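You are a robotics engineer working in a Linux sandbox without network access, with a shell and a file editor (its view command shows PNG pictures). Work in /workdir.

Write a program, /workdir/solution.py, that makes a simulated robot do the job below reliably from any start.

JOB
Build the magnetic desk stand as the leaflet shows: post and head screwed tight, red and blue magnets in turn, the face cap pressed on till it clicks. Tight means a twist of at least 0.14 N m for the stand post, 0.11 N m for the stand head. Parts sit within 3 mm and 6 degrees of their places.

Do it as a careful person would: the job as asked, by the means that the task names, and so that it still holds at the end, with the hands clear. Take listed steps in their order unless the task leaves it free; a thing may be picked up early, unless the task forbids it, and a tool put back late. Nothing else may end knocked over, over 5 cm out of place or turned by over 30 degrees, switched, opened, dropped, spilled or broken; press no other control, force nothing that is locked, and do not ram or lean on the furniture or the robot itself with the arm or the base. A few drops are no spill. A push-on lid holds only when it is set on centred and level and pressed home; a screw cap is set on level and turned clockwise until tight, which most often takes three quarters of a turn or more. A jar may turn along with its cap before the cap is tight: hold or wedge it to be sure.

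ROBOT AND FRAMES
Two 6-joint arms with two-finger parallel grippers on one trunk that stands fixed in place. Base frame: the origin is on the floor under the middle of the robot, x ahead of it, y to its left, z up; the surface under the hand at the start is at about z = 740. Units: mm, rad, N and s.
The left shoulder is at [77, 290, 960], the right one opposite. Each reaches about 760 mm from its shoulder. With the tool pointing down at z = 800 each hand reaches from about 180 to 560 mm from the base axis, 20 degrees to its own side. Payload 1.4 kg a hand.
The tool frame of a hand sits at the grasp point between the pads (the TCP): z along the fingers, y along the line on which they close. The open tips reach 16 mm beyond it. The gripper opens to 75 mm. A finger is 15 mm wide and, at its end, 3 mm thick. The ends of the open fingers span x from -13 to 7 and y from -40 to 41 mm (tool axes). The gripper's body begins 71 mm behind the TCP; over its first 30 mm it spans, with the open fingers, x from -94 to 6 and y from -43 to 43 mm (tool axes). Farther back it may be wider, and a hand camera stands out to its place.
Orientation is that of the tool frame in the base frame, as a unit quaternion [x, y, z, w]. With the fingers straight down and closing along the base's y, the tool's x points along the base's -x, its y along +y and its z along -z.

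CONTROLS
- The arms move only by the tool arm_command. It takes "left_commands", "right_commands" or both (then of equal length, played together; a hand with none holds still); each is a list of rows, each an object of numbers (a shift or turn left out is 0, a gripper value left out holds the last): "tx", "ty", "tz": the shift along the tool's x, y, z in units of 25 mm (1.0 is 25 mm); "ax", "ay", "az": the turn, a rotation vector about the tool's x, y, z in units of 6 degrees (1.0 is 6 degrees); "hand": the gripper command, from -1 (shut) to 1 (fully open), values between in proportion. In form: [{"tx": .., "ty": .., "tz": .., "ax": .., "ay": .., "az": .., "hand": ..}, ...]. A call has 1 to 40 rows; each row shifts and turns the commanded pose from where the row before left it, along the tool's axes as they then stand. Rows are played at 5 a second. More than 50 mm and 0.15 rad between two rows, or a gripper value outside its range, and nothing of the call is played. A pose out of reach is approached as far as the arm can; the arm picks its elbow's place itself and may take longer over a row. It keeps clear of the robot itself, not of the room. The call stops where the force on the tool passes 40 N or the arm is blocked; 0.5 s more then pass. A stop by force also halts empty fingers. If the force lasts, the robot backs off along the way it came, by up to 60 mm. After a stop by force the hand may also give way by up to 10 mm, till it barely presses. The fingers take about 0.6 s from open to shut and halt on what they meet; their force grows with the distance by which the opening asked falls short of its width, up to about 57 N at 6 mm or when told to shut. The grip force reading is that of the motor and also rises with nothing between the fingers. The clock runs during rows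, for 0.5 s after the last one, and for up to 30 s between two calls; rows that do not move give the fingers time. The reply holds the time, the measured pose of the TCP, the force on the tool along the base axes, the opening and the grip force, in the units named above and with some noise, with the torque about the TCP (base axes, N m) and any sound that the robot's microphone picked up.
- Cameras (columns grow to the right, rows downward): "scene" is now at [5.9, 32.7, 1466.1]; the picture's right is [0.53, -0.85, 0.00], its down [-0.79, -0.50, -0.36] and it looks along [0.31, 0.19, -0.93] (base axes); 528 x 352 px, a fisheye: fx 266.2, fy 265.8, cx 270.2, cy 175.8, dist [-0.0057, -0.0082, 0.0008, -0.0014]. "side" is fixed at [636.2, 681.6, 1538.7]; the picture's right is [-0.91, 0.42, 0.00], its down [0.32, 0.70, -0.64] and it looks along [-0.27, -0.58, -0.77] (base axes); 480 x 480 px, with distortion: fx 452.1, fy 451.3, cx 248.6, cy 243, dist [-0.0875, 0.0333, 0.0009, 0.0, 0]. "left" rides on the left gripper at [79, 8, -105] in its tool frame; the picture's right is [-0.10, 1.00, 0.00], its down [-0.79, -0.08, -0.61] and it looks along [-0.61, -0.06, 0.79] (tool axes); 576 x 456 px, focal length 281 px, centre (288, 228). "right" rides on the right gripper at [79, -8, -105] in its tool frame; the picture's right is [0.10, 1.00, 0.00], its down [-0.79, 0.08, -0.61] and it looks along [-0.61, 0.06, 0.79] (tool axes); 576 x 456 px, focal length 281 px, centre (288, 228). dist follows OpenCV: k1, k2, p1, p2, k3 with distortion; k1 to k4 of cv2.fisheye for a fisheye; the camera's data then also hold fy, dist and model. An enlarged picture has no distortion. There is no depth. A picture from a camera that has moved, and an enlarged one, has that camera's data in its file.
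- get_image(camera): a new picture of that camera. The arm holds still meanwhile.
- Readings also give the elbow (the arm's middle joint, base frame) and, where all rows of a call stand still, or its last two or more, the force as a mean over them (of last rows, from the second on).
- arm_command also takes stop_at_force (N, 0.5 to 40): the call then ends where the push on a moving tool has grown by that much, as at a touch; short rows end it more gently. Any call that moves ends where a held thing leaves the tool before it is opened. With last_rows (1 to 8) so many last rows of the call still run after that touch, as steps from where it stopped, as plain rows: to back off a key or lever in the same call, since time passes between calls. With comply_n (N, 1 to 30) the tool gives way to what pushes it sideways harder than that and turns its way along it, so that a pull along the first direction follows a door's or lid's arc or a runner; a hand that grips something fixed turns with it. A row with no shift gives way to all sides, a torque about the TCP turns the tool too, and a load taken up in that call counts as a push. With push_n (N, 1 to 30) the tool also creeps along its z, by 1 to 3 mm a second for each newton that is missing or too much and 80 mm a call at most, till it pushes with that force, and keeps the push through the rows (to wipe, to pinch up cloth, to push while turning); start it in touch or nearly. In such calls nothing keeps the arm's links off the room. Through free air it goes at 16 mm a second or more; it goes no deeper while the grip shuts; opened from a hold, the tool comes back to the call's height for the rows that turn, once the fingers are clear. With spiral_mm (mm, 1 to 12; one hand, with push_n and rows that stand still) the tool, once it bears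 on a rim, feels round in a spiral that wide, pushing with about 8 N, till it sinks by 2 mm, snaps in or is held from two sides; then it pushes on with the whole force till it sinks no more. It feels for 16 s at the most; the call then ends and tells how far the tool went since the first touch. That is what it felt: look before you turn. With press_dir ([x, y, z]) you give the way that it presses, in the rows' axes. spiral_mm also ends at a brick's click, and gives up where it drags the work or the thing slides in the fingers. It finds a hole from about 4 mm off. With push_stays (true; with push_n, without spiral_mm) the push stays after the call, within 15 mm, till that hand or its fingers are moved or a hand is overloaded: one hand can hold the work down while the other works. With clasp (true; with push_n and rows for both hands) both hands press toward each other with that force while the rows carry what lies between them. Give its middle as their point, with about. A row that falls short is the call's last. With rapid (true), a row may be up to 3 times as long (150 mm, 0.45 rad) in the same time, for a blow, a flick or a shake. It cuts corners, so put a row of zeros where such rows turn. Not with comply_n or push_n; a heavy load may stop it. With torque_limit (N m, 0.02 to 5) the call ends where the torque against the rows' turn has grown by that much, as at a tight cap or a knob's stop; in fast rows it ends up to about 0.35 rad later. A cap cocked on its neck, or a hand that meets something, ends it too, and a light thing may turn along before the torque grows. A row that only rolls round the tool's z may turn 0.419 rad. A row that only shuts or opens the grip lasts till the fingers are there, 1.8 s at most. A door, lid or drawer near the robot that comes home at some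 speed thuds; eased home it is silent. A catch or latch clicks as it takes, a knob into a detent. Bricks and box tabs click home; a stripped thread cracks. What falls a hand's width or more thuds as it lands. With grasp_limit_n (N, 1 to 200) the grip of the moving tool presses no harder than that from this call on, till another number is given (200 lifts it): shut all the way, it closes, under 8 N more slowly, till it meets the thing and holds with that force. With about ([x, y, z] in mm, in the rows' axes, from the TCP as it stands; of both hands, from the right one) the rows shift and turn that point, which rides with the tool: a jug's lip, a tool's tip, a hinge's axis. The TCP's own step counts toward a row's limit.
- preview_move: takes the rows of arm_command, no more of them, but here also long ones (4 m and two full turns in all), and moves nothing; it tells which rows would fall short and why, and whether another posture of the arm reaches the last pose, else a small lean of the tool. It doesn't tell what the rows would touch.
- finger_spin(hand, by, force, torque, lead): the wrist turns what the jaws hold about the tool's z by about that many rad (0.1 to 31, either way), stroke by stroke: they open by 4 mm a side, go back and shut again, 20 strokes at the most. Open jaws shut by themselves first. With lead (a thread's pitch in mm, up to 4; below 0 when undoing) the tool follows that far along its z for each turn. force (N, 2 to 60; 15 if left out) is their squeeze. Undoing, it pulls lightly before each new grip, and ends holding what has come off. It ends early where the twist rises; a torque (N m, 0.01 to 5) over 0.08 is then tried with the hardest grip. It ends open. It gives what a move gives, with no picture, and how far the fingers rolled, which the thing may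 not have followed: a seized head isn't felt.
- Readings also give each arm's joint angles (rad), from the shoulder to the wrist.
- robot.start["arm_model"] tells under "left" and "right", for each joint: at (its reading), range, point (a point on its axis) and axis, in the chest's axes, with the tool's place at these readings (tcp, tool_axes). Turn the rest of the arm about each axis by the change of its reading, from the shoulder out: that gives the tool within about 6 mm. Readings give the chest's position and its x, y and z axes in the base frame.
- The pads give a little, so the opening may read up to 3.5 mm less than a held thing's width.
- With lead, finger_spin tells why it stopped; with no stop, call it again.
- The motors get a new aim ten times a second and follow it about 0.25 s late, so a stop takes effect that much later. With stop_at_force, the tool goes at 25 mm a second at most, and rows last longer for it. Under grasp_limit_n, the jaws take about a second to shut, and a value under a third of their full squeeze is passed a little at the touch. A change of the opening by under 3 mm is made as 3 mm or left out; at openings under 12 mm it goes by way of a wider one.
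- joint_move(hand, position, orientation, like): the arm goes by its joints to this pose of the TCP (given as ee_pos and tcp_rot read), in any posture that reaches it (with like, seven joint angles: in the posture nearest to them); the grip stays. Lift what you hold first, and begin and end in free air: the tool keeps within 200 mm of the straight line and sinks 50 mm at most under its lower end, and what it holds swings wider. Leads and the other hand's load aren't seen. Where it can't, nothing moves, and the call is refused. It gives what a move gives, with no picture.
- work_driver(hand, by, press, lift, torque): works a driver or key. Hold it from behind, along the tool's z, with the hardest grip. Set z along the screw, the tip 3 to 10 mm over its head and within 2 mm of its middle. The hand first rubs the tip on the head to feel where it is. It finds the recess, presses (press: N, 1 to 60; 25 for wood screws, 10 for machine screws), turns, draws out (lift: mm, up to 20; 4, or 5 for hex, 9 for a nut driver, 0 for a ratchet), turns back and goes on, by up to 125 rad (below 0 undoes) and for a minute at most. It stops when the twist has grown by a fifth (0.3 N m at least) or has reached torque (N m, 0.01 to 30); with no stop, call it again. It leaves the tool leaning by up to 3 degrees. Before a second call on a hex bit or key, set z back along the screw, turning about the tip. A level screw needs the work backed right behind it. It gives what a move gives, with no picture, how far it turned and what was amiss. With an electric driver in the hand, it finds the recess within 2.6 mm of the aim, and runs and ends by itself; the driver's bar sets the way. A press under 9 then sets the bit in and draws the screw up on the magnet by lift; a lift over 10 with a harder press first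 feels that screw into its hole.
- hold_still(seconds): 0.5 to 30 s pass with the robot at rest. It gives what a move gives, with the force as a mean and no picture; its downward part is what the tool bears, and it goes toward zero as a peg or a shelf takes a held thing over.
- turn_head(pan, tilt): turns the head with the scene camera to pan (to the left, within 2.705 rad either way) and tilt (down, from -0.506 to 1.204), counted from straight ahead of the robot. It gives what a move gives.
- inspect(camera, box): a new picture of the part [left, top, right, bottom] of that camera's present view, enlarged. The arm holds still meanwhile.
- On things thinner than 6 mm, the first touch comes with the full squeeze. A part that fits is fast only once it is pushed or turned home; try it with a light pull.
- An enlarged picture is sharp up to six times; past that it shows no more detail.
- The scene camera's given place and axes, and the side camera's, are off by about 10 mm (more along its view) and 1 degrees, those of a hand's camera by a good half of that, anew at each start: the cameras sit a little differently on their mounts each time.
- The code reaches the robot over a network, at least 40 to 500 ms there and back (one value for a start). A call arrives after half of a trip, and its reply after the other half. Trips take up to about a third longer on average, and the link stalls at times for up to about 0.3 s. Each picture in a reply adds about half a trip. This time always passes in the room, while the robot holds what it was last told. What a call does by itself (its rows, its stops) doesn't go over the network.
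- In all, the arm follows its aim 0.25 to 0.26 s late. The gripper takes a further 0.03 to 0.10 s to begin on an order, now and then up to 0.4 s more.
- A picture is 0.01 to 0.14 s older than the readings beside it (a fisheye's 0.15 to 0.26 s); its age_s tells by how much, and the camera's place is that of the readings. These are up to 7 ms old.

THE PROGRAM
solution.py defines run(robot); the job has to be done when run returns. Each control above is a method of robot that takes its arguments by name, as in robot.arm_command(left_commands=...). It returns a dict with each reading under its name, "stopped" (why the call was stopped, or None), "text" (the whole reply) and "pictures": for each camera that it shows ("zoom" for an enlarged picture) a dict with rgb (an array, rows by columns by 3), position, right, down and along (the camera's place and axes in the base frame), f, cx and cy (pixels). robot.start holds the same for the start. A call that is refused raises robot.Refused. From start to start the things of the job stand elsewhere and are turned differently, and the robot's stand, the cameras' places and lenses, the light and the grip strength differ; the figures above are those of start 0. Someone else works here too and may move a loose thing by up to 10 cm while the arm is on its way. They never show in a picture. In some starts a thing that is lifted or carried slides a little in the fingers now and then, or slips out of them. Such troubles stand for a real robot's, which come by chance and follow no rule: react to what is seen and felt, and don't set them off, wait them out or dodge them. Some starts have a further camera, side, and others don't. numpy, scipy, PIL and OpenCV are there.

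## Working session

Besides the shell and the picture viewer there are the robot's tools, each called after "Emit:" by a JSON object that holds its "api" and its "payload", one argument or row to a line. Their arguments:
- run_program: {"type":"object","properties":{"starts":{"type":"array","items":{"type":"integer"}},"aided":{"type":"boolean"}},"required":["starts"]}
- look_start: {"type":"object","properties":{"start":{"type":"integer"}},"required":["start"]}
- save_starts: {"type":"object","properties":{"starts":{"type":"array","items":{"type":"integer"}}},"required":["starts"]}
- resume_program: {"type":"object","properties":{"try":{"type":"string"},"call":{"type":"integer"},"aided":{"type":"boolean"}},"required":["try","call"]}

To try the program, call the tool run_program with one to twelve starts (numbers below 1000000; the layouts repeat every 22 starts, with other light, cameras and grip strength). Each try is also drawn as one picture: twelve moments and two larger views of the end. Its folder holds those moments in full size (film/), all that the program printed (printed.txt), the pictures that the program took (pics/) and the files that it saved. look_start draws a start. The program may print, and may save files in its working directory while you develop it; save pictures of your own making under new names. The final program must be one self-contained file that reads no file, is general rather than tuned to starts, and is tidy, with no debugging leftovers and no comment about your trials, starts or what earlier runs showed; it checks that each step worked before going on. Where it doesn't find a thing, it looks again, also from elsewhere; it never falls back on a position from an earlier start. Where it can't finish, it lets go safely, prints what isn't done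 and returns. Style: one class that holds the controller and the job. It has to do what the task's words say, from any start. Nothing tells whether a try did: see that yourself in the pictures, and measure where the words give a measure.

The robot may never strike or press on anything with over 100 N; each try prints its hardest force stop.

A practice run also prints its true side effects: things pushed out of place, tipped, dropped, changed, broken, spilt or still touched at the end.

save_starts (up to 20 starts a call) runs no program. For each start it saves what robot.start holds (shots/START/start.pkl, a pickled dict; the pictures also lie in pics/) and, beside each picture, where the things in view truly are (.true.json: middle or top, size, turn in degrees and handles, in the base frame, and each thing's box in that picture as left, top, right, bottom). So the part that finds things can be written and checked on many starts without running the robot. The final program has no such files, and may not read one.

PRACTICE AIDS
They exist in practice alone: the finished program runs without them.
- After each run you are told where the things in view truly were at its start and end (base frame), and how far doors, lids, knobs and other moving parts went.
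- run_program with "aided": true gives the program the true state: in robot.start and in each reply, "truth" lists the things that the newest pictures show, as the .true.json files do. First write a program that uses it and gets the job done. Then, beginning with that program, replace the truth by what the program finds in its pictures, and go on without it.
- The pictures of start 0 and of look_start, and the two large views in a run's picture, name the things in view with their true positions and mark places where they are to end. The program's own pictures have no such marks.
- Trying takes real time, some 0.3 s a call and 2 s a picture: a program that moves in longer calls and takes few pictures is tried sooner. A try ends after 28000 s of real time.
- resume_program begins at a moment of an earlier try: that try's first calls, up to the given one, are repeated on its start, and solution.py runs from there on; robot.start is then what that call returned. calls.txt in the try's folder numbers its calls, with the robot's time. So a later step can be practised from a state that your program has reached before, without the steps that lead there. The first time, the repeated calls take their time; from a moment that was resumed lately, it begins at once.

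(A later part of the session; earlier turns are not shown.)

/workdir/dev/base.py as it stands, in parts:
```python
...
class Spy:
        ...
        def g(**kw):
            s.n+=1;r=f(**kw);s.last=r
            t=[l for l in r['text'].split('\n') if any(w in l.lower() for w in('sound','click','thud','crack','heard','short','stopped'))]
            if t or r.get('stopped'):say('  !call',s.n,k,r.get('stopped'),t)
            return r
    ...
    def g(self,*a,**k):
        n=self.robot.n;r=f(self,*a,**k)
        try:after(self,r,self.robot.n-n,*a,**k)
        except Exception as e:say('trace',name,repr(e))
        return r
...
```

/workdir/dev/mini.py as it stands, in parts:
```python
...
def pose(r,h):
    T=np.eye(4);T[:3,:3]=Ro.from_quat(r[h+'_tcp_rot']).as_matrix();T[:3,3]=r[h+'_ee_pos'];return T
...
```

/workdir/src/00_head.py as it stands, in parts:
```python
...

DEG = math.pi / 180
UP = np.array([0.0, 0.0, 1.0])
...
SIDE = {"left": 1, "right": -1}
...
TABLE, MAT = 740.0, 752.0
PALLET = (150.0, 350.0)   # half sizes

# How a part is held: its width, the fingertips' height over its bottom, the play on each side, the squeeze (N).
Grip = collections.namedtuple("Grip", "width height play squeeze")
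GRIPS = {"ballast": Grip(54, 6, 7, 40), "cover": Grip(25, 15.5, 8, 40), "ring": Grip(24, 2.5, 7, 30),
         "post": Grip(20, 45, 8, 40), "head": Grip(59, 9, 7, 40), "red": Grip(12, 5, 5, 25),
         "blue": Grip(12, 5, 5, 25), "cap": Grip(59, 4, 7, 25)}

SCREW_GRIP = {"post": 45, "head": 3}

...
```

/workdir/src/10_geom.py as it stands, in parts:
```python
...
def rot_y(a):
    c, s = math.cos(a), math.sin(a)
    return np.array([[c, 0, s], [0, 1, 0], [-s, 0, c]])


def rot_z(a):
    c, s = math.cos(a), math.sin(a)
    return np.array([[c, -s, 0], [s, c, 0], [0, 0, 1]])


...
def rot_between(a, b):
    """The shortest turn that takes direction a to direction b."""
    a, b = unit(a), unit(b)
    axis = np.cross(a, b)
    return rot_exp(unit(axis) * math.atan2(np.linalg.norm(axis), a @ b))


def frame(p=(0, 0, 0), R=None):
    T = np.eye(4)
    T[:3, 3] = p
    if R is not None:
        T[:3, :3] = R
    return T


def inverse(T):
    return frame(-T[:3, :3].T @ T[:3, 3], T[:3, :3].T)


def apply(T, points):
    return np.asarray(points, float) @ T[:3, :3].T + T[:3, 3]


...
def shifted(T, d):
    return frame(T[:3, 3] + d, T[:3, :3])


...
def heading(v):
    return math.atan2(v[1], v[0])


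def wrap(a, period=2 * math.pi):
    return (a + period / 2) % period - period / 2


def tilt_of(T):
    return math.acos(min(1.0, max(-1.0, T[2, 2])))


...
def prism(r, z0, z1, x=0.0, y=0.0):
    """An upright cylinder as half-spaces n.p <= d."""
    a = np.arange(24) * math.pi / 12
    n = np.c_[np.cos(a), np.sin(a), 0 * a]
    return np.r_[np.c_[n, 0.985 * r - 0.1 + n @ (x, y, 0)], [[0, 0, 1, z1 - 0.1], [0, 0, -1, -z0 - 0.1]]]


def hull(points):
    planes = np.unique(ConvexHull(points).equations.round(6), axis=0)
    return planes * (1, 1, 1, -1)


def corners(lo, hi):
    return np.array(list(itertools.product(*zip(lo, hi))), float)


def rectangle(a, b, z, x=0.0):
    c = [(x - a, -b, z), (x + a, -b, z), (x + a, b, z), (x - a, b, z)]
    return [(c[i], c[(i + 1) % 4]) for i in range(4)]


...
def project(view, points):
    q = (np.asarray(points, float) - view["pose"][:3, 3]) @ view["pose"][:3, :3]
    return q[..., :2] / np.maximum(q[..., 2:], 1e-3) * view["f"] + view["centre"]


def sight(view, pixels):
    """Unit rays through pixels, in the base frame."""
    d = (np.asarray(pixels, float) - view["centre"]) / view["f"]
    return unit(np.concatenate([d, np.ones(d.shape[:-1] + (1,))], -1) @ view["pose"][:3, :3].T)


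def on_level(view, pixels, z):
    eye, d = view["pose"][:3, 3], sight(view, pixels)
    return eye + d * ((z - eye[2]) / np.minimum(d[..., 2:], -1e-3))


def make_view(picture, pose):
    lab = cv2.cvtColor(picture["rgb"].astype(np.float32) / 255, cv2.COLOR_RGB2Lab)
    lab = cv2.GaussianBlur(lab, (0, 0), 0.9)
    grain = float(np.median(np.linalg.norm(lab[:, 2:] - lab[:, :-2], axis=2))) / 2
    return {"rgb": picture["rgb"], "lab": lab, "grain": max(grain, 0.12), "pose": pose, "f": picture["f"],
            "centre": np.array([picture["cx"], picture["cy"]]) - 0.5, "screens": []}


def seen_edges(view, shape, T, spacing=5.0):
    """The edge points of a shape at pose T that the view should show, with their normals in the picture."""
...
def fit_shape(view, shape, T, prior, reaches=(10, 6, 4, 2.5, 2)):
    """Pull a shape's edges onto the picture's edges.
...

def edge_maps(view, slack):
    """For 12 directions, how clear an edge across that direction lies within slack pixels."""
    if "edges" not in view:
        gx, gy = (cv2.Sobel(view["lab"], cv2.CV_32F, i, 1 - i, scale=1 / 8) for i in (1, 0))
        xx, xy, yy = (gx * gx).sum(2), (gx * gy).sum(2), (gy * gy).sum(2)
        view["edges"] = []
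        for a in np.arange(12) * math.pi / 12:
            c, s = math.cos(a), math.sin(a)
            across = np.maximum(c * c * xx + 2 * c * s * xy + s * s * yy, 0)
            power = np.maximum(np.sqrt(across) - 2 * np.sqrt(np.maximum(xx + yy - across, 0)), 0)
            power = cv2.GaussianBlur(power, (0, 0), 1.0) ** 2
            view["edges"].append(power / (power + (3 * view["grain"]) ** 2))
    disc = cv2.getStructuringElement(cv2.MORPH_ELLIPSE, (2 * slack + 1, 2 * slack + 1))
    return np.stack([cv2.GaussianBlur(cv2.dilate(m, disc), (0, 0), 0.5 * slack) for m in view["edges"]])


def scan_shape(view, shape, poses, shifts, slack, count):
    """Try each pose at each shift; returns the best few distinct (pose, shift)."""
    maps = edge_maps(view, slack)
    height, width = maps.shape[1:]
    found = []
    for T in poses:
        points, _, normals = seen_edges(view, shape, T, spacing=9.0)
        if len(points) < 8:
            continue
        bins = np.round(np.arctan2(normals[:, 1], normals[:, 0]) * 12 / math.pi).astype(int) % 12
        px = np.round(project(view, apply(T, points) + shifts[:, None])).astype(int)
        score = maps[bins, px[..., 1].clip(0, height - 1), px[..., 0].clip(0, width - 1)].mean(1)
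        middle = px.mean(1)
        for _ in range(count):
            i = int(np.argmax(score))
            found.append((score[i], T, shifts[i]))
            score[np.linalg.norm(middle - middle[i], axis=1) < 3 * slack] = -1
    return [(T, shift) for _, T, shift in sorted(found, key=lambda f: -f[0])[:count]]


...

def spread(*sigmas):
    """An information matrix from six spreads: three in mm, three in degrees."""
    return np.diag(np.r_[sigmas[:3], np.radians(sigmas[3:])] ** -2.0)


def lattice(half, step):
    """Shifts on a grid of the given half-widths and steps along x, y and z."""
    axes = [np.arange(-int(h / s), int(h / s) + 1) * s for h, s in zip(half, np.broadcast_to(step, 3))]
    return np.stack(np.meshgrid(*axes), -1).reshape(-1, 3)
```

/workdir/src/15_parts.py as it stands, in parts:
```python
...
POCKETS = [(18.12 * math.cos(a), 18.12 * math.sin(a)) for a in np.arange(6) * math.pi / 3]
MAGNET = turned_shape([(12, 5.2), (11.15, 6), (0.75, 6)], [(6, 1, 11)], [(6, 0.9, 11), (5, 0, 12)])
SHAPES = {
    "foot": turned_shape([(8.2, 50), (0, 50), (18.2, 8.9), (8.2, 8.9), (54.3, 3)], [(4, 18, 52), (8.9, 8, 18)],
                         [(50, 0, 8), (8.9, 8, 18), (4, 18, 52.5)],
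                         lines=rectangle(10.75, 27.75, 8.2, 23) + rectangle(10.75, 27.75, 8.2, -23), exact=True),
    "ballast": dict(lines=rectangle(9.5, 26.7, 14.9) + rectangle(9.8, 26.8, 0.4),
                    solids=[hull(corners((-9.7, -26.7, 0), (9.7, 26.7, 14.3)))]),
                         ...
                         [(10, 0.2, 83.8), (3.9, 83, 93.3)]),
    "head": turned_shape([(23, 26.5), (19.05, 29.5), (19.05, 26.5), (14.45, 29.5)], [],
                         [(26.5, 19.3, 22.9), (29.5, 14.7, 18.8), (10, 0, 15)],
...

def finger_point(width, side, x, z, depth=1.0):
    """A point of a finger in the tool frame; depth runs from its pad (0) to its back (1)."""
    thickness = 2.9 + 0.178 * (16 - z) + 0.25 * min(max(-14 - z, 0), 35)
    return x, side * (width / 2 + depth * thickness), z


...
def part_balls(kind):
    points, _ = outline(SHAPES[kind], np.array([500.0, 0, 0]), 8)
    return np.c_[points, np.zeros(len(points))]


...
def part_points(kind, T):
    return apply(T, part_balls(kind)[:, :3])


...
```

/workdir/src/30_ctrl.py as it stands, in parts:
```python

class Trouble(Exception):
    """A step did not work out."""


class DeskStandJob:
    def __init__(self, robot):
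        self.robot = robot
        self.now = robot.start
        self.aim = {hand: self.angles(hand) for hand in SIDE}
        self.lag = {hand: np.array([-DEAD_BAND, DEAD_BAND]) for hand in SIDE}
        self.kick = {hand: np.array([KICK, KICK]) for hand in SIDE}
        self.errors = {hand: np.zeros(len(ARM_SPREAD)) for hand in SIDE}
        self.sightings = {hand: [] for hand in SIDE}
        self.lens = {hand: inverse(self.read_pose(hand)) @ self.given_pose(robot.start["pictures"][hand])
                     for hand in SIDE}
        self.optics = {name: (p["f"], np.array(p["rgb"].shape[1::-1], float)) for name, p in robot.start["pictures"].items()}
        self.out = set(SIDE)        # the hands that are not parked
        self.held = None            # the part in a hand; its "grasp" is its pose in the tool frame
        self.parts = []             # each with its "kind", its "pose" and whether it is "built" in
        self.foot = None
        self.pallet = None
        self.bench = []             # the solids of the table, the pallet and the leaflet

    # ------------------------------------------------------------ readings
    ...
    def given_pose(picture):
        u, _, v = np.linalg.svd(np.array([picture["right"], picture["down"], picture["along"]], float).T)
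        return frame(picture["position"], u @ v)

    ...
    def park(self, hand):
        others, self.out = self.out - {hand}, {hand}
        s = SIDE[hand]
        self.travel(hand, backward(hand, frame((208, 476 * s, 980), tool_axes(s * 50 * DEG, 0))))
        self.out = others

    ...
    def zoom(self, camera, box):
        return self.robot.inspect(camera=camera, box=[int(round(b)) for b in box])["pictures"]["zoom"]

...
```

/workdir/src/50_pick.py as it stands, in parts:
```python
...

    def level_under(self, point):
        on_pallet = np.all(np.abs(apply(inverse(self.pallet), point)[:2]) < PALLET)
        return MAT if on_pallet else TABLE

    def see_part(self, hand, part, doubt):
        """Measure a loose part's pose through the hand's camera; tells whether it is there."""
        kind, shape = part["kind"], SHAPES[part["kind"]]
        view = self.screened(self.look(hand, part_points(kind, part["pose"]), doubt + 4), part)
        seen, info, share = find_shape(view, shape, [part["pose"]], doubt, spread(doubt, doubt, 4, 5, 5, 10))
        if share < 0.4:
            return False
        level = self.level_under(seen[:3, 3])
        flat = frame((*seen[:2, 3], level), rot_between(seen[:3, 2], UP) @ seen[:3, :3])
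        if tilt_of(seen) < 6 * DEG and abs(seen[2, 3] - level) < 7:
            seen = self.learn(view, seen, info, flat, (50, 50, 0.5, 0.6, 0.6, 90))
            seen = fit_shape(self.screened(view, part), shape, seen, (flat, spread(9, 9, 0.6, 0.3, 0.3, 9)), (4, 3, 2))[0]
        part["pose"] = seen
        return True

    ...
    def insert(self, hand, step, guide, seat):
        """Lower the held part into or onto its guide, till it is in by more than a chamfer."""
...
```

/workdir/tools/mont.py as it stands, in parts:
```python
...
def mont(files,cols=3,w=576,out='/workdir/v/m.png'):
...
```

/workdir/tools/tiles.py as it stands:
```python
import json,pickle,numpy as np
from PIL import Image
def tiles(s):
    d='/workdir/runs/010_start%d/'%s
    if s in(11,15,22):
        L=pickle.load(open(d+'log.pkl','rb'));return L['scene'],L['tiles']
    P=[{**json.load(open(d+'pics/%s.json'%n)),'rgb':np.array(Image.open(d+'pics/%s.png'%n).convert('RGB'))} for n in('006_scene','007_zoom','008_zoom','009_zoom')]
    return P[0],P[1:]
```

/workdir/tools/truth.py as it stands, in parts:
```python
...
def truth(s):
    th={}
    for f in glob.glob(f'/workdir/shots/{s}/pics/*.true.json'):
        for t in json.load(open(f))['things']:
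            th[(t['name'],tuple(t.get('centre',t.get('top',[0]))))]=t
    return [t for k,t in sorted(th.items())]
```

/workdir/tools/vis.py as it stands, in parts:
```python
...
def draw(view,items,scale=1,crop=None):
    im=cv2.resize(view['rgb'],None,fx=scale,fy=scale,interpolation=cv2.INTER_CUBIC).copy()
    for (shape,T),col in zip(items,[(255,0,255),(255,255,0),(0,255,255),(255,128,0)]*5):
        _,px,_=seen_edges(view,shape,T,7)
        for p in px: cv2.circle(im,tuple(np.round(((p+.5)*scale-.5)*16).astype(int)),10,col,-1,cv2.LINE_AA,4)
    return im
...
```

```bash
cd /workdir && cat > src/25_find.py <<'E'

# ---------------------------------------------------------------- finding things in a wide view

def resting(kind, R):
    """The pose of a part turned by R that lies on the plane z = 0 with its middle over the origin."""
    points = part_balls(kind)[:, :3]
    x, y, _ = R @ (0, 0, points[:, 2].max() / 2)
    return frame((-x, -y, -(points @ R.T)[:, 2].min()), R)


@functools.lru_cache(maxsize=None)
def rests(kind):
    """The poses in which a part can lie on a level surface, the upright ones first."""
    def around(count, degrees, tilt=0, spin=0):
        return [rot_z(k * degrees / count * DEG) @ rot_y(tilt * DEG) @ rot_z(spin * DEG) for k in range(count)]

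    ways = {"foot": around(12, 180), "ballast": around(18, 180) + around(18, 180, 90),
            "ring": around(1, 0) + around(9, 180, 90), "post": around(1, 0) + around(36, 360, 90),
            "head": around(4, 60) + around(10, 360, 36.5) + around(10, 360, 36.5, 30),
            "red": around(1, 0) + around(9, 180, 90), "blue": around(1, 0) + around(9, 180, 90)}
    return [resting(kind, R) for R in ways.get(kind, around(1, 0))]


def middle_of(kind, T):
    return apply(T, (0, 0, part_balls(kind)[:, 2].max() / 2))


def colour_mask(view, colour):
    low, high, least = COLOURS[colour]
    a, b = view["lab"][..., 1], view["lab"][..., 2]
    hue = np.degrees(np.arctan2(b, a))
    return (((hue - low) % 360 < high - low) & (np.hypot(a, b) > least)).astype(np.uint8)


def grown(mask, radius):
    return cv2.dilate(mask, cv2.getStructuringElement(cv2.MORPH_ELLIPSE, (2 * int(radius) + 1,) * 2))


def silhouette(view, points):
    mask = np.zeros(view["lab"].shape[:2], np.uint8)
    return cv2.fillConvexPoly(mask, cv2.convexHull(project(view, points).clip(-1e4, 1e4).astype(np.int32)), 1)


def big_blobs(mask, area):
    _, labels, stats, _ = cv2.connectedComponentsWithStats(mask)
    return ((stats[labels, cv2.CC_STAT_AREA] > area) & (labels > 0)).astype(np.uint8)


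def colour_spots(mask, radius):
    """The middles of round patches of about that radius (px), the fullest first."""
    fill = cv2.GaussianBlur(mask.astype(np.float32), (0, 0), 0.6 * radius)
    spots = []
    while fill.max() > 0.35 and len(spots) < 12:
        spots.append(cv2.minMaxLoc(fill)[3])
        cv2.circle(fill, spots[-1], int(1.75 * radius), 0, -1)
    return spots


def mat_outline(view):
    """The green mat's pose, roughly, from its patch of colour."""
    _, labels, stats, _ = cv2.connectedComponentsWithStats(colour_mask(view, "mat"))
    if len(stats) < 2:
        raise Trouble("the pallet is not seen")
    mask = labels == 1 + np.argmax(stats[1:, cv2.CC_STAT_AREA])
    rim = cv2.convexHull(np.argwhere(mask)[:, ::-1])[:, 0]
    middle, size, degrees = cv2.minAreaRect(on_level(view, rim, MAT)[:, :2].astype(np.float32))
    if np.abs(np.sort(size) / 2 / PALLET - 1).max() > 0.2:
        raise Trouble("the pallet is not seen")
    return frame((*middle, MAT), rot_z(wrap((degrees + 90 * (size[0] > size[1])) * DEG, math.pi))), mask


def unbent(picture, pose):
    """A fisheye picture as a plain view."""
    height, width = picture["rgb"].shape[:2]
    lens = np.array([[picture["f"], 0, picture["cx"]], [0, picture.get("fy", picture["f"]), picture["cy"]], [0, 0, 1]])
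    plain = np.array([[picture["f"], 0, width], [0, picture["f"], height], [0, 0, 1]])
    grid = cv2.fisheye.initUndistortRectifyMap(lens, np.array(picture["dist"], float), np.eye(3), plain,
                                               (2 * width, 2 * height), cv2.CV_32FC1)
    rgb = cv2.remap(picture["rgb"], *grid, cv2.INTER_LINEAR)
    return make_view({"rgb": rgb, "f": picture["f"], "cx": width, "cy": height}, pose), np.dstack(grid)


def stitched(pictures, pose, points):
    """Enlarged pictures from one standpoint, joined into one view that shows the points."""
    f = 1.15 * np.linalg.norm(points.mean(0) - pose[:3, 3])
    px = project({"pose": pose, "f": f, "centre": np.zeros(2)}, points)
    centre, size = -px.min(0), tuple(np.ptp(px, axis=0).astype(int))
    total, weight = 0, 1e-6
    for picture in pictures:
        scale = f / picture["f"]
        shift = centre - 0.5 - scale * (np.array([picture["cx"], picture["cy"]]) - 0.5)
        warp = np.c_[scale * np.eye(2), shift]
        inside = np.pad(np.ones(np.subtract(picture["rgb"].shape[:2], 4), np.uint8), 2)
        share = cv2.warpAffine(cv2.distanceTransform(inside, cv2.DIST_C, 3), warp, size)[..., None] ** 2
        total = total + share * cv2.warpAffine(picture["rgb"], warp, size, flags=cv2.INTER_CUBIC)
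        weight = weight + share
    return make_view({"rgb": (total / weight).round().astype(np.uint8), "f": f, "cx": centre[0], "cy": centre[1]}, pose)
E
cat > src/40_survey.py <<'E'

    # ------------------------------------------------------------ taking stock

    def level_under(self, points, but=None):
        """The height of what lies under each point: the table, the mat or the stand."""
        points = np.asarray(points, float)
        on_pallet = np.all(np.abs(apply(inverse(self.pallet), points)[..., :2]) < PALLET, axis=-1)
        level = np.where(on_pallet, MAT, TABLE)
        for part in self.parts:
            if part["built"] and part is not but and part["kind"] in DECKS:
                radius, height = DECKS[part["kind"]]
                over = np.linalg.norm((points - part["pose"][:3, 3])[..., :2], axis=-1) < radius
                level = np.where(over & (points[..., 2] > part["pose"][2, 3]), part["pose"][2, 3] + height, level)
        return level

    def overview(self):
        """A sharp view of the pallet and the table around it through the head's camera."""
        for hand in SIDE:
            self.park(hand)
        self.robot.turn_head(pan=0.0, tilt=1.0)
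        self.now = self.robot.hold_still(seconds=0.5)
        whole = self.robot.get_image(camera="scene")["pictures"]["scene"]
        rough, source = unbent(whole, self.given_pose(whole))
        pallet, _ = mat_outline(rough)
        pictures = []
        for y in (-310, 0, 310):
            px = project(rough, apply(pallet, corners((-215, y - 175, -12), (280, y + 175, -12))))
            px = cv2.remap(source, px[None].astype(np.float32), None, cv2.INTER_LINEAR, borderMode=cv2.BORDER_REPLICATE)[0]
            pictures.append(self.zoom("scene", np.r_[px.min(0).clip(0), np.minimum(px.max(0), self.optics["scene"][1])]))
        view = stitched(pictures, self.given_pose(pictures[0]), apply(pallet, corners((-215, -480, -12), (280, 480, -12))))

        pallet, mask = mat_outline(view)
        patch = {**view, "lab": cv2.GaussianBlur(50 * np.dstack([mask] * 3).astype(np.float32), (0, 0), 1.0)}
        seen, _, share = fit_shape(patch, MAT_SHAPE, pallet, (pallet, spread(30, 30, 30, 3, 3, 3)), (20, 12, 8, 5, 3, 2))
        if share < 0.5:
            raise Trouble("the pallet is not seen")
        if self.pallet is None:
            self.pallet = frame((*pallet[:2, 3], MAT), rot_z(heading(seen[:3, 0])))
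        view["pose"] = self.pallet @ inverse(seen) @ view["pose"]
        return view

    def find_bench(self, view):
        poses = [self.pallet @ frame((215, 30, -12), rot_z(a * DEG)) for a in np.arange(-16, 17, 1.0)]
        fits = [fit_shape(view, LEAFLET, shifted(T, shift), (shifted(T, shift), spread(9, 9, 1, 0.5, 3, 2)))
                for T, shift in scan_shape(view, LEAFLET, poses, lattice((60, 170, 0), 4), 3, 5)]
        leaflet, _, share = max(fits, key=lambda fit: fit[2])
        boxes = (((-210, -900, -300), (700, 900, -12)), ((-PALLET[0], -PALLET[1], -12), (*PALLET, 0)))
        self.bench = [hull(apply(self.pallet, corners(*box))) for box in boxes]
        self.bench += [prism(4, MAT, MAT + 11, *apply(self.pallet, peg)[:2]) for peg in PEGS]
        self.leaflet = apply(leaflet if share > 0.4 else poses[16], LEAFLET_BULK)
        self.bench.append(hull(self.leaflet))

    def spot(self, view, kind, count, ignored):
        """Up to count poses at which a wide view shows a part of this kind, outside the ignored pixels."""
        shape, eye = SHAPES[kind], view["pose"][:3, 3]
        pixel = np.linalg.norm(on_level(view, np.array(ignored.shape[::-1]) / 2, MAT) - eye) / view["f"]
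        guesses = []
        if kind in COLOURS:
            radius = part_balls(kind)[:, 0].max() / pixel
            mask = colour_mask(view, kind)
            mask &= 1 - (ignored | grown(big_blobs(mask, 30 * radius ** 2), 2 * radius))
            for px in colour_spots(mask, radius):
                ray = eye + np.outer(np.arange(0, 1400, 2), sight(view, px))
                point = ray[np.argmax(ray[:, 2] < self.level_under(ray) + 6)]
                guesses.append([shifted(T, point - 6 * UP) for T in rests(kind)])
            fits = [find_shape(view, shape, poses, 3, spread(4, 4, 2, 3, 3, 20), slack=1) for poses in guesses[:count + 2]]
        else:
            gaudy = grown(big_blobs(np.max([colour_mask(view, c) for c in ("red", "blue", "ring")], 0), 2000 / pixel ** 2), 8)
            maps = edge_maps(view, 2) * (1 - (ignored | gaudy))
            for cell in apply(self.pallet, lattice((200, 400, 0), 130) + (30, 0, 0)):
                shifts = lattice((66, 66, 0), 3 * pixel)
                shifts[:, 2] = self.level_under(cell + shifts + 40 * UP) - MAT
                guesses += best_shifts(view, maps, shape, [shifted(T, cell) for T in rests(kind)], shifts, 20 / pixel, 2)
            poses = [shifted(T, shift) for _, T, shift in sorted(guesses, key=lambda g: -g[0])[:12 * count]]
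            fits = [fit_shape(view, shape, T, (T, spread(6, 6, 6, 9, 9, 15)), (7, 5, 4, 3, 2, 2)) for T in poses]
        found = []
        for T, _, share in sorted(fits, key=lambda fit: -fit[2]):
            apart = all(np.linalg.norm(middle_of(kind, T) - middle_of(kind, other)) > 9 for other in found)
            if apart and share > LEAST_SHARE.get(kind, 0.5):
                found.append(T)
        return found[:count]

    def take_stock(self, view):
        """Note where the loose parts lie that a wide view shows. Those it does not show keep their last places."""
        ignored = silhouette(view, self.leaflet)
        for part in self.parts:
            if part["built"] and part["kind"] in COLOURS:
                ignored |= grown(silhouette(view, part_points(part["kind"], part["pose"])), 3)
        for kind, count in STOCK.items():
            known = [p for p in self.parts if p["kind"] == kind and not p["built"]]
            count -= sum(p["kind"] == kind and p["built"] for p in self.parts)
            for T in self.spot(view, kind, count, ignored) if count else ():
                part = min(known, key=lambda p: np.linalg.norm(p["pose"][:3, 3] - T[:3, 3]), default=None)
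                if part is None:
                    self.parts.append({"kind": kind, "pose": T, "built": False})
                else:
                    known = [p for p in known if p is not part]
                    part["pose"] = T
                if kind not in COLOURS:
                    ignored |= silhouette(view, part_points(kind, T)) * (kind != "post")
E
python3 - <<'E'
p='/workdir/src/10_geom.py';s=open(p).read()
a=s.index('def scan_shape(');b=s.index('def spread(')
s=s[:a]+'''def best_shifts(view, maps, shape, poses, shifts, apart, count):
    """Try each pose at each shift; returns for each pose the best few (score, pose, shift), apart pixels apart."""
    height, width = maps.shape[1:]
    found = []
    for T in poses:
        points, _, normals = seen_edges(view, shape, T, spacing=9.0)
        if len(points) < 8:
            continue
        pick = np.linspace(0, len(points) - 1, min(len(points), 70)).astype(int)
        bins = np.round(np.arctan2(normals[pick, 1], normals[pick, 0]) * 12 / math.pi).astype(int) % 12
        px = np.round(project(view, apply(T, points[pick]) + shifts[:, None])).astype(int)
        score = maps[bins, px[..., 1].clip(0, height - 1), px[..., 0].clip(0, width - 1)].mean(1)
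        middle = px.mean(1)
        for _ in range(count):
            i = int(np.argmax(score))
            found.append((score[i], T, shifts[i]))
            score[np.linalg.norm(middle - middle[i], axis=1) < apart] = -1
    return found


def scan_shape(view, shape, poses, shifts, slack, count):
    """The best few (pose, shift) of all poses at all shifts."""
    found = best_shifts(view, edge_maps(view, slack), shape, poses, shifts, 3 * slack, count)
    return [(T, shift) for _, T, shift in sorted(found, key=lambda f: -f[0])[:count]]


def find_shape(view, shape, poses, doubt, info, deep=0, slack=None):
    """Search for a shape within doubt mm of some poses, across the line of sight, and fit it with info as prior."""
    to_it = poses[0][:3, 3] - view["pose"][:3, 3]
    pixel = np.linalg.norm(to_it) / view["f"]
    slack = slack or int(np.clip(doubt / pixel / 20, 3, 7))
    shifts = lattice((doubt, doubt, deep), (slack * pixel, slack * pixel, max(deep / 2, 1))) @ rot_between(UP, -to_it).T
    guesses = [(poses[0], np.zeros(3))] + scan_shape(view, shape, poses, shifts, slack, 4)
    reaches = (3 * slack, 2 * slack, min(5, 2 * slack), min(3.5, 2 * slack), 2.5, 2)
    return max((fit_shape(view, shape, shifted(T, shift), (T, info), reaches) for T, shift in guesses),
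               key=lambda fit: fit[2])


'''+s[b:]
s=s.replace('''    disc = cv2.getStructuringElement(cv2.MORPH_ELLIPSE, (2 * slack + 1, 2 * slack + 1))
    return np.stack([cv2.GaussianBlur(cv2.dilate(m, disc), (0, 0), 0.5 * slack) for m in view["edges"]])''','''    if view.get("slack") != slack:
        view["slack"] = slack
        view["maps"] = np.stack([cv2.GaussianBlur(grown(m, slack), (0, 0), 0.5 * slack) for m in view["edges"]])
    return view["maps"]''')
s=s.replace('''def edge_maps(''','''def grown(image, radius):
    return cv2.dilate(image, cv2.getStructuringElement(cv2.MORPH_ELLIPSE, (2 * int(radius) + 1,) * 2))


def edge_maps(''')
open(p,'w').write(s)
p='/workdir/src/25_find.py';s=open(p).read()
a=s.index('def grown(');b=s.index('def silhouette(');s=s[:a]+s[b:]
open(p,'w').write(s)
p='/workdir/src/30_ctrl.py';s=open(p).read()
s=s.replace('''
class Trouble(Exception):
    """A step did not work out."""

''','''
''')
s=s.replace('''        self.pallet = None
''','''        self.pallet = None
        self.leaflet = None
''')
open(p,'w').write(s)
p='/workdir/src/00_head.py';s=open(p).read()
s=s.replace('''DEG = math''','''Trouble = RuntimeError      # a step did not work out

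DEG = math''')
s=s.replace('''PALLET = (150.0, 350.0)   # half sizes
''','''PALLET = (150.0, 350.0)   # half sizes
PEGS = ((75, 135, 0), (75, -135, 0))
STOCK = {"foot": 1, "cover": 1, "head": 1, "cap": 1, "ballast": 2, "post": 1, "ring": 1, "red": 3, "blue": 3}
DECKS = {"foot": (50, 8.2), "cover": (50, 13), "head": (29.5, 23)}   # what can carry a thing: its radius and height

# Colours in Lab: the hues (degrees) between which each lies, and its least chroma.
COLOURS = {"mat": (160, 215, 13), "red": (5, 45, 26), "ring": (48, 95, 30), "blue": (262, 305, 20)}
LEAST_SHARE = {"ring": 0.2, "red": 0.2, "blue": 0.2, "post": 0.35, "cover": 0.35}
''')
open(p,'w').write(s)
p='/workdir/src/15_parts.py';s=open(p).read()
s=s.replace('[(12, 5.2), (11.15, 6), (0.75, 6)]','[(12, 5.2), (11.15, 6), (0.75, 6), (0, 5.2)]')
s=s.replace('''

def finger_point''','''MAT_SHAPE = dict(lines=rectangle(PALLET[0] - 4, PALLET[1] - 4, 0), exact=True)
LEAFLET = dict(lines=[((0, -210, 3), (0, 210, 3))] + [((0, y, 3), (45, y, 65)) for y in (-210, 210)])
LEAFLET_BULK = np.array([(x, y, z) for y in (-215, 215) for x, z in ((-4, 0), (-4, 5), (185, 270), (250, 0))], float)


def finger_point''',1)
open(p,'w').write(s)
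p='/workdir/src/50_pick.py';s=open(p).read()
a=s.index('    def level_under(');b=s.index('    def see_part(');s=s[:a]+s[b:]
open(p,'w').write(s)
E
cat > tools/sv.py <<'E'
import sys,time;sys.path.insert(0,'/workdir/tools')
from vis import *
exec(compile(''.join(open(f).read() for f in sorted(glob.glob('/workdir/src/[3-8]*.py'))),'ctrl','exec'))
from tiles import tiles
KIND={'stand foot':'foot','ballast weight':'ballast','foot cover':'cover','trim ring':'ring','stand post':'post','stand head':'head','red magnet':'red','blue magnet':'blue','face cap':'cap'}
class Fake:
    def __init__(s,n):s.W,s.T=tiles(n);s.T=list(s.T)
    def turn_head(s,**k):pass
    def hold_still(s,**k):pass
    def get_image(s,**k):return {'pictures':{'scene':s.W}}
    def inspect(s,**k):return {'pictures':{'zoom':s.T.pop(0)}}
ims=[]
for n in map(int,sys.argv[1:]):
    j=DeskStandJob.__new__(DeskStandJob);j.robot=Fake(n);j.park=lambda h:0;j.pallet=None;j.parts=[];j.held=None;j.optics={'scene':(266,np.array([528,352.]))}
    t=time.time();v=j.overview();j.find_bench(v);t1=time.time();j.take_stock(v)
    tr=truth(n%22);c=next(np.array(x['centre']) for x in tr if 'pallet' in x['name'])
    D=frame((*c[:2],MAT))@inverse(j.pallet);out=[]
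    for p in j.parts:
        m=middle_of(p['kind'],D@p['pose']);cand=[x for x in tr if KIND.get(x['name'])==p['kind']]
        x=min(cand,key=lambda x:np.linalg.norm(x['centre']-m),default=dict(centre=m*0,tilt=0));e=m-x['centre']
        sh=fit_shape(v,SHAPES[p['kind']],p['pose'],(p['pose'],spread(*[.1]*6)),(2,))[2]
        out.append('%s %.2f'%(p['kind'],sh)+(' e%s'%e.round(0) if np.abs(e).max()>3 else '')+(' t%d/%d'%(tilt_of(p['pose'])/DEG,x['tilt']) if max(tilt_of(p['pose'])/DEG,x['tilt'])>6 else ''))
    print(n,len(j.parts),'%.1f+%.1fs'%(t1-t,time.time()-t1),(j.pallet[:3,3]-c)[:2],'%.1f'%(heading(j.pallet[:3,0])/DEG),'leaf',apply(D,j.leaflet[[0,4]].mean(0))[:2],'|',', '.join(out))
    im=draw(v,[(SHAPES[p['kind']],p['pose']) for p in j.parts]+[(MAT_SHAPE,j.pallet)])
    cv2.polylines(im,[cv2.convexHull(project(v,j.leaflet).astype(np.int32))],True,(255,0,0));ims.append(im)
mont(ims,2,900)
E
python3 tools/sv.py 2 6 8 12
```

```text
2 13 1.0+33.5s [ 9.11 13.18] 0.2 leaf [609.93  84.7 ] | foot 0.89, cover 0.74, cap 0.71, ballast 0.95, ballast 0.94, post 0.70, ring 0.86, red 0.88, red 0.85, red 0.82, blue 0.86, blue 0.81, blue 0.46 e[413. 629. -13.]
6 14 0.7+30.0s [ -3.44 -12.91] 0.1 leaf [766.25 118.35] | foot 0.89, cover 0.51 e[  9.   7. -12.] t6/14, head 0.81 e[ 10.  -1. -12.], cap 0.55 e[ 7. -3. -8.] t9/14, ballast 0.94, ballast 0.94, post 0.66, ring 0.88, red 0.88, red 0.87, red 0.79 e[ 1.  1. -3.] t90/90, blue 0.51 e[243. 654.  -1.] t89/90, blue 0.44 e[448. 735.  -1.] t0/90, blue 0.35 e[432. 739.  -1.] t90/90
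8 13 0.8+30.0s [-1.69 -6.88] -0.0 leaf [590.35 249.28] | foot 0.88, cover 0.73, head 0.86 e[  7.  -1. -12.], ballast 0.97, ballast 0.96, post 0.72, ring 0.86, red 0.90, red 0.83, red 0.77, blue 0.86, blue 0.84, blue 0.82
12 13 0.7+31.7s [ 11.89 -32.82] -0.4 leaf [711.81  42.32] | foot 0.83, cover 0.68, head 0.81 e[  9.  -3. -12.], ballast 0.94, ballast 0.93, post 0.62, ring 0.88, red 0.86, red 0.85, red 0.83, blue 0.86, blue 0.86, blue 0.83 t90/90
```

View /workdir/v/m.png

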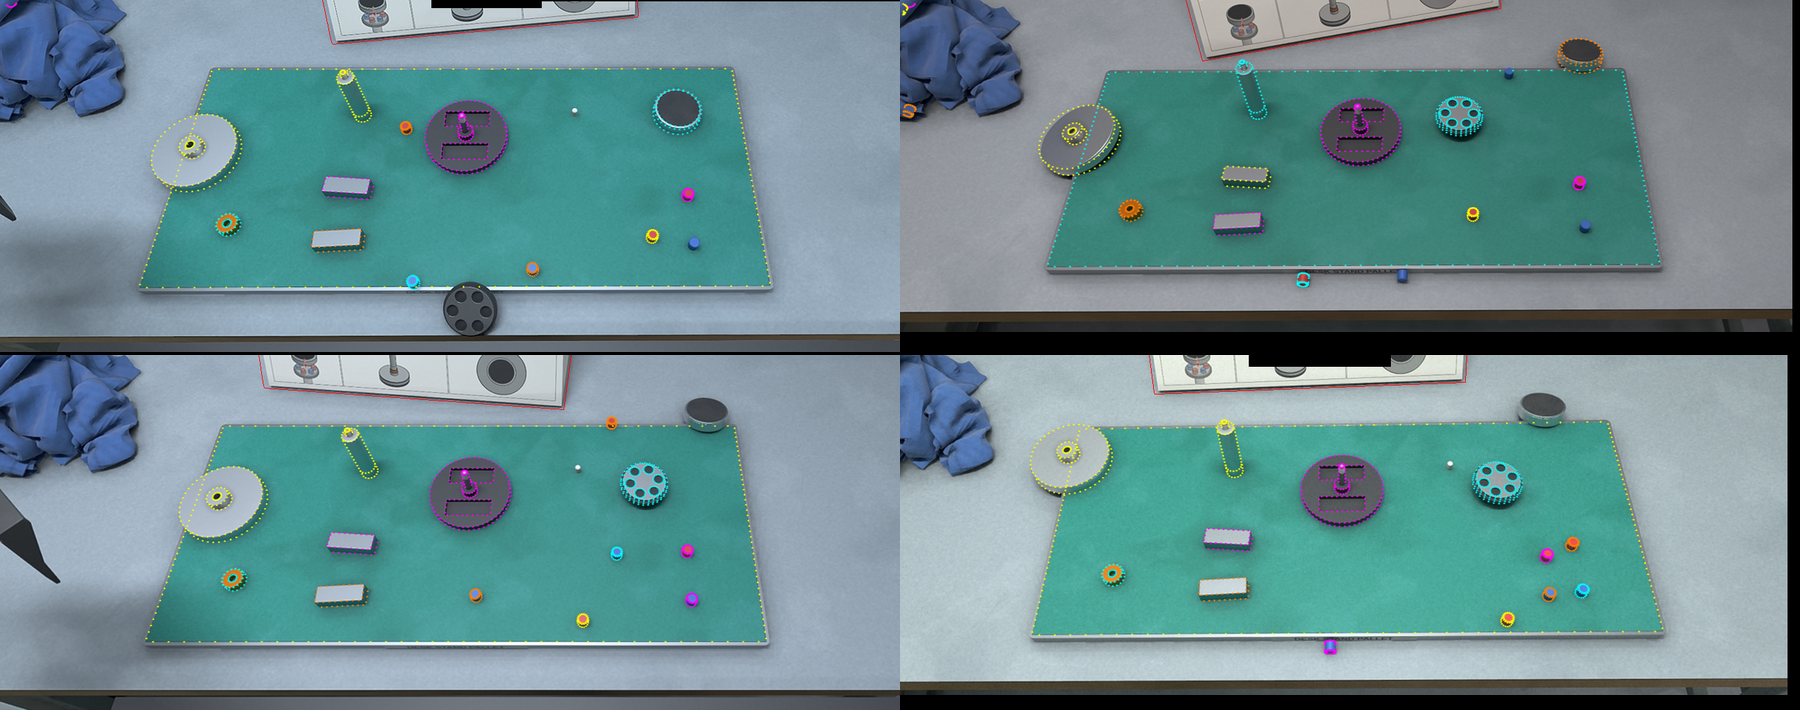

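```bash
cd /workdir && python3 - <<'E'
p='/workdir/src/15_parts.py';s=open(p).read()
s=s.replace('(19.05, 26.5), (14.45, 29.5)], [],','(19.05, 26.5), (14.45, 29.5), (0, 10)], [],')
open(p,'w').write(s)
p='/workdir/src/25_find.py';s=open(p).read()
a=s.index('@functools');b=s.index('def middle_of')
s=s[:a]+'''@functools.lru_cache(maxsize=None)
def rests(kind):
    """The poses in which a part may lie: the upright ones, and those on its side or askew."""
    def around(count, degrees, tilt=0.0, spin=0):
        return [resting(kind, rot_z(k * degrees / count * DEG) @ rot_y(tilt * DEG) @ rot_z(spin * DEG))
                for k in range(count)]

    upright = around(*{"foot": (12, 180), "ballast": (18, 180), "head": (4, 60)}.get(kind, (1, 0)))
    if kind == "head":
        return upright, around(12, 360, 36.5) + around(12, 360, 36.5, 30) + around(6, 360, 16) + around(6, 360, 16, 30)
    askew = {"foot": (0, 0), "ballast": (18, 180, 90), "post": (48, 360, 90), "cover": (8, 360, 14), "cap": (8, 360, 16)}
    return upright, around(*askew.get(kind, (9, 180, 90)))


'''+s[b:]
a=s.index('def big_blobs');b=s.index('def colour_spots')
s=s[:a]+'''def blurred(mask, sigma):
    return cv2.GaussianBlur(mask.astype(np.float32), (0, 0), sigma)


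def patches(mask, pixel):
    """Where a colour covers more than a few small parts could."""
    return grown((blurred(mask, 22 / pixel) > 0.22).astype(np.uint8), 14 / pixel)


'''+s[b:]
s=s.replace('cv2.GaussianBlur(mask.astype(np.float32), (0, 0), 0.6 * radius)','blurred(mask, 0.6 * radius)')
open(p,'w').write(s)
p='/workdir/src/40_survey.py';s=open(p).read()
s=s.replace('cv2.GaussianBlur(50 * np.dstack([mask] * 3).astype(np.float32), (0, 0), 1.0)','50 * blurred(np.dstack([mask] * 3), 1.0)')
a=s.index('    def spot(');b=s.index('    def take_stock')
s=s[:a]+'''    def by_colour(self, view, kind, pixel, ignored):
        """Fits of a coloured part at each patch of its colour."""
        fits = []
        for px in colour_spots(colour_mask(view, kind) & (1 - ignored), part_balls(kind)[:, 0].max() / pixel)[:6]:
            ray = view["pose"][:3, 3] + np.outer(np.arange(0, 1400, 1.0), sight(view, px))
            point = ray[np.argmax(ray[:, 2] < self.level_under(ray) + 6)] - 6 * UP
            poses = [shifted(T, point) for T in sum(rests(kind), [])]
            fits.append(find_shape(view, SHAPES[kind], poses, 3, spread(4, 4, 1, 2, 2, 20), slack=1))
        return fits

    def by_edges(self, view, kind, poses, pixel, ignored):
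        """Fits of a part where the edges of some of its poses match best, anywhere on or around the pallet."""
        shape, maps = SHAPES[kind], edge_maps(view, 2) * (1 - ignored)
        places = apply(self.pallet, lattice((250, 470, 0), 3 * pixel) + (35, 0, 40))
        places[:, 2] = self.level_under(places)
        px = project(view, places + 10 * UP).astype(int)
        shown = (px >= 0).all(1) & (px < ignored.shape[::-1]).all(1)
        side = int(70 / pixel)
        busy = cv2.blur(maps, (1, 1)) if False else np.sort([cv2.blur(m, (side, side)) for m in maps[::2]], 0)[3]
        places = places[shown][busy[px[shown, 1], px[shown, 0]] > 0.035]
        cells, guesses = np.round(places[:, :2] / 110) @ (1, 100), []
        for cell in np.unique(cells):
            middle = places[cells == cell].mean(0)
            guesses += best_shifts(view, maps, shape, [shifted(T, middle) for T in poses],
                                   places[cells == cell] - middle, 20 / pixel, 2)
        poses = [shifted(T, shift) for _, T, shift in sorted(guesses, key=lambda g: -g[0])[:12 * STOCK[kind]]]
        return [fit_shape(view, shape, T, (T, spread(6, 6, 4, 6, 6, 15)), (7, 5, 4, 3, 2, 2)) for T in poses]

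    def spot(self, view, kind, count, pixel, ignored):
        """Up to count poses at which a wide view shows a part of this kind, outside the ignored pixels."""
        def best(fits, least):
            found = []
            for T, _, share in sorted(fits, key=lambda fit: -fit[2]):
                if share > least and all(np.linalg.norm(middle_of(kind, T) - middle_of(kind, P)) > 9 for P in found):
                    found.append(T)
            return found[:count]

        if kind in COLOURS:
            return best(self.by_colour(view, kind, pixel, ignored), 0.3)
        upright, askew = rests(kind)
        fits = self.by_edges(view, kind, upright, pixel, ignored)
        if len(best(fits, CLEAR_SHARE[kind])) < count:
            fits += self.by_edges(view, kind, askew, pixel, ignored)
        return best(fits, 0.75 * CLEAR_SHARE[kind])

'''.replace('cv2.blur(maps, (1, 1)) if False else ','')+s[b:]
s=s.replace('''        ignored = silhouette(view, self.leaflet)
''','''        pixel = np.linalg.norm(on_level(view, np.array(view["lab"].shape[1::-1]) / 2, MAT) - view["pose"][:3, 3]) / view["f"]
        gaudy = np.max([colour_mask(view, colour) for colour in ("red", "blue", "ring")], 0)
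        ignored = silhouette(view, self.leaflet) | patches(gaudy, pixel) | grown((view["lab"][..., 0] < 0.5).astype(np.uint8), 4)
''').replace('self.spot(view, kind, count, ignored)','self.spot(view, kind, count, pixel, ignored)')
open(p,'w').write(s)
p='/workdir/src/00_head.py';s=open(p).read()
s=s.replace('LEAST_SHARE = {"ring": 0.2, "red": 0.2, "blue": 0.2, "post": 0.35, "cover": 0.35}','CLEAR_SHARE = {"foot": 0.65, "cover": 0.58, "head": 0.65, "cap": 0.62, "ballast": 0.85, "post": 0.55}')
open(p,'w').write(s)
E
python3 tools/sv.py 2 6 8 12 11 15 17 22 && python3 tools/sv.py 2 6 8 12 >/dev/null
```

```text
2 14 0.9+14.4s [ 9.11 13.18] 0.2 leaf [609.93  84.7 ] | foot 0.88, cover 0.74, head 0.80 t36/37, cap 0.72, ballast 0.95, ballast 0.94, post 0.70, ring 0.86, red 0.88, red 0.85, red 0.82, blue 0.86, blue 0.85, blue 0.81
6 14 0.7+10.3s [ -3.44 -12.91] 0.1 leaf [766.25 118.35] | foot 0.89, cover 0.73 e[-9. -7. 12.] t14/14, head 0.82, cap 0.66 t15/14, ballast 0.94, ballast 0.94, post 0.66, ring 0.87, red 0.88, red 0.87, red 0.78 e[ 1.  1. -3.] t90/90, blue 0.91, blue 0.88, blue 0.67 t0/90
8 14 0.6+9.2s [-1.69 -6.88] -0.0 leaf [590.35 249.28] | foot 0.88, cover 0.73, head 0.85, cap 0.65 t18/17, ballast 0.96, ballast 0.96, post 0.72, ring 0.86, red 0.90, red 0.82, red 0.76, blue 0.86, blue 0.84, blue 0.84
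12 14 0.7+6.6s [ 11.89 -32.82] -0.4 leaf [711.81  42.32] | foot 0.83, cover 0.69, head 0.81, cap 0.66 t16/16, ballast 0.93, ballast 0.93, post 0.62, ring 0.88, red 0.86, red 0.85, red 0.83, blue 0.86, blue 0.86, blue 0.83 t90/90
11 14 0.7+9.6s [ 1.24 -4.31] -0.2 leaf [595.45  32.9 ] | foot 0.88, cover 0.81, head 0.85, cap 0.73 t17/18, ballast 0.97, ballast 0.95, post 0.73, ring 0.85, red 0.83, red 0.81, red 0.79, blue 0.87, blue 0.86, blue 0.84
15 14 0.7+7.1s [ 7.74 10.79] 1.1 leaf [585.55  68.11] | foot 0.87, cover 0.78, head 0.84, cap 0.74 e[-50. 112.  -1.], ballast 0.96, ballast 0.96, post 0.70, ring 0.85, red 0.92, red 0.91, red 0.84, blue 0.86, blue 0.86, blue 0.76 t90/90
17 14 0.7+7.0s [ 9.95 -5.66] -0.4 leaf [603.43  47.49] | foot 0.87, cover 0.74, head 0.84, cap 0.71, ballast 0.97, ballast 0.96, post 0.70, ring 0.86, red 0.89 t0/180, red 0.85, red 0.82, blue 0.85, blue 0.83, blue 0.80
22 14 0.6+7.4s [20.13  0.51] 0.0 leaf [648.06  18.99] | foot 0.88, cover 0.73, head 0.81, cap 0.67, ballast 0.97, ballast 0.94, post 0.66, ring 0.86, red 0.90, red 0.85, red 0.83, blue 0.88, blue 0.84, blue 0.84
```

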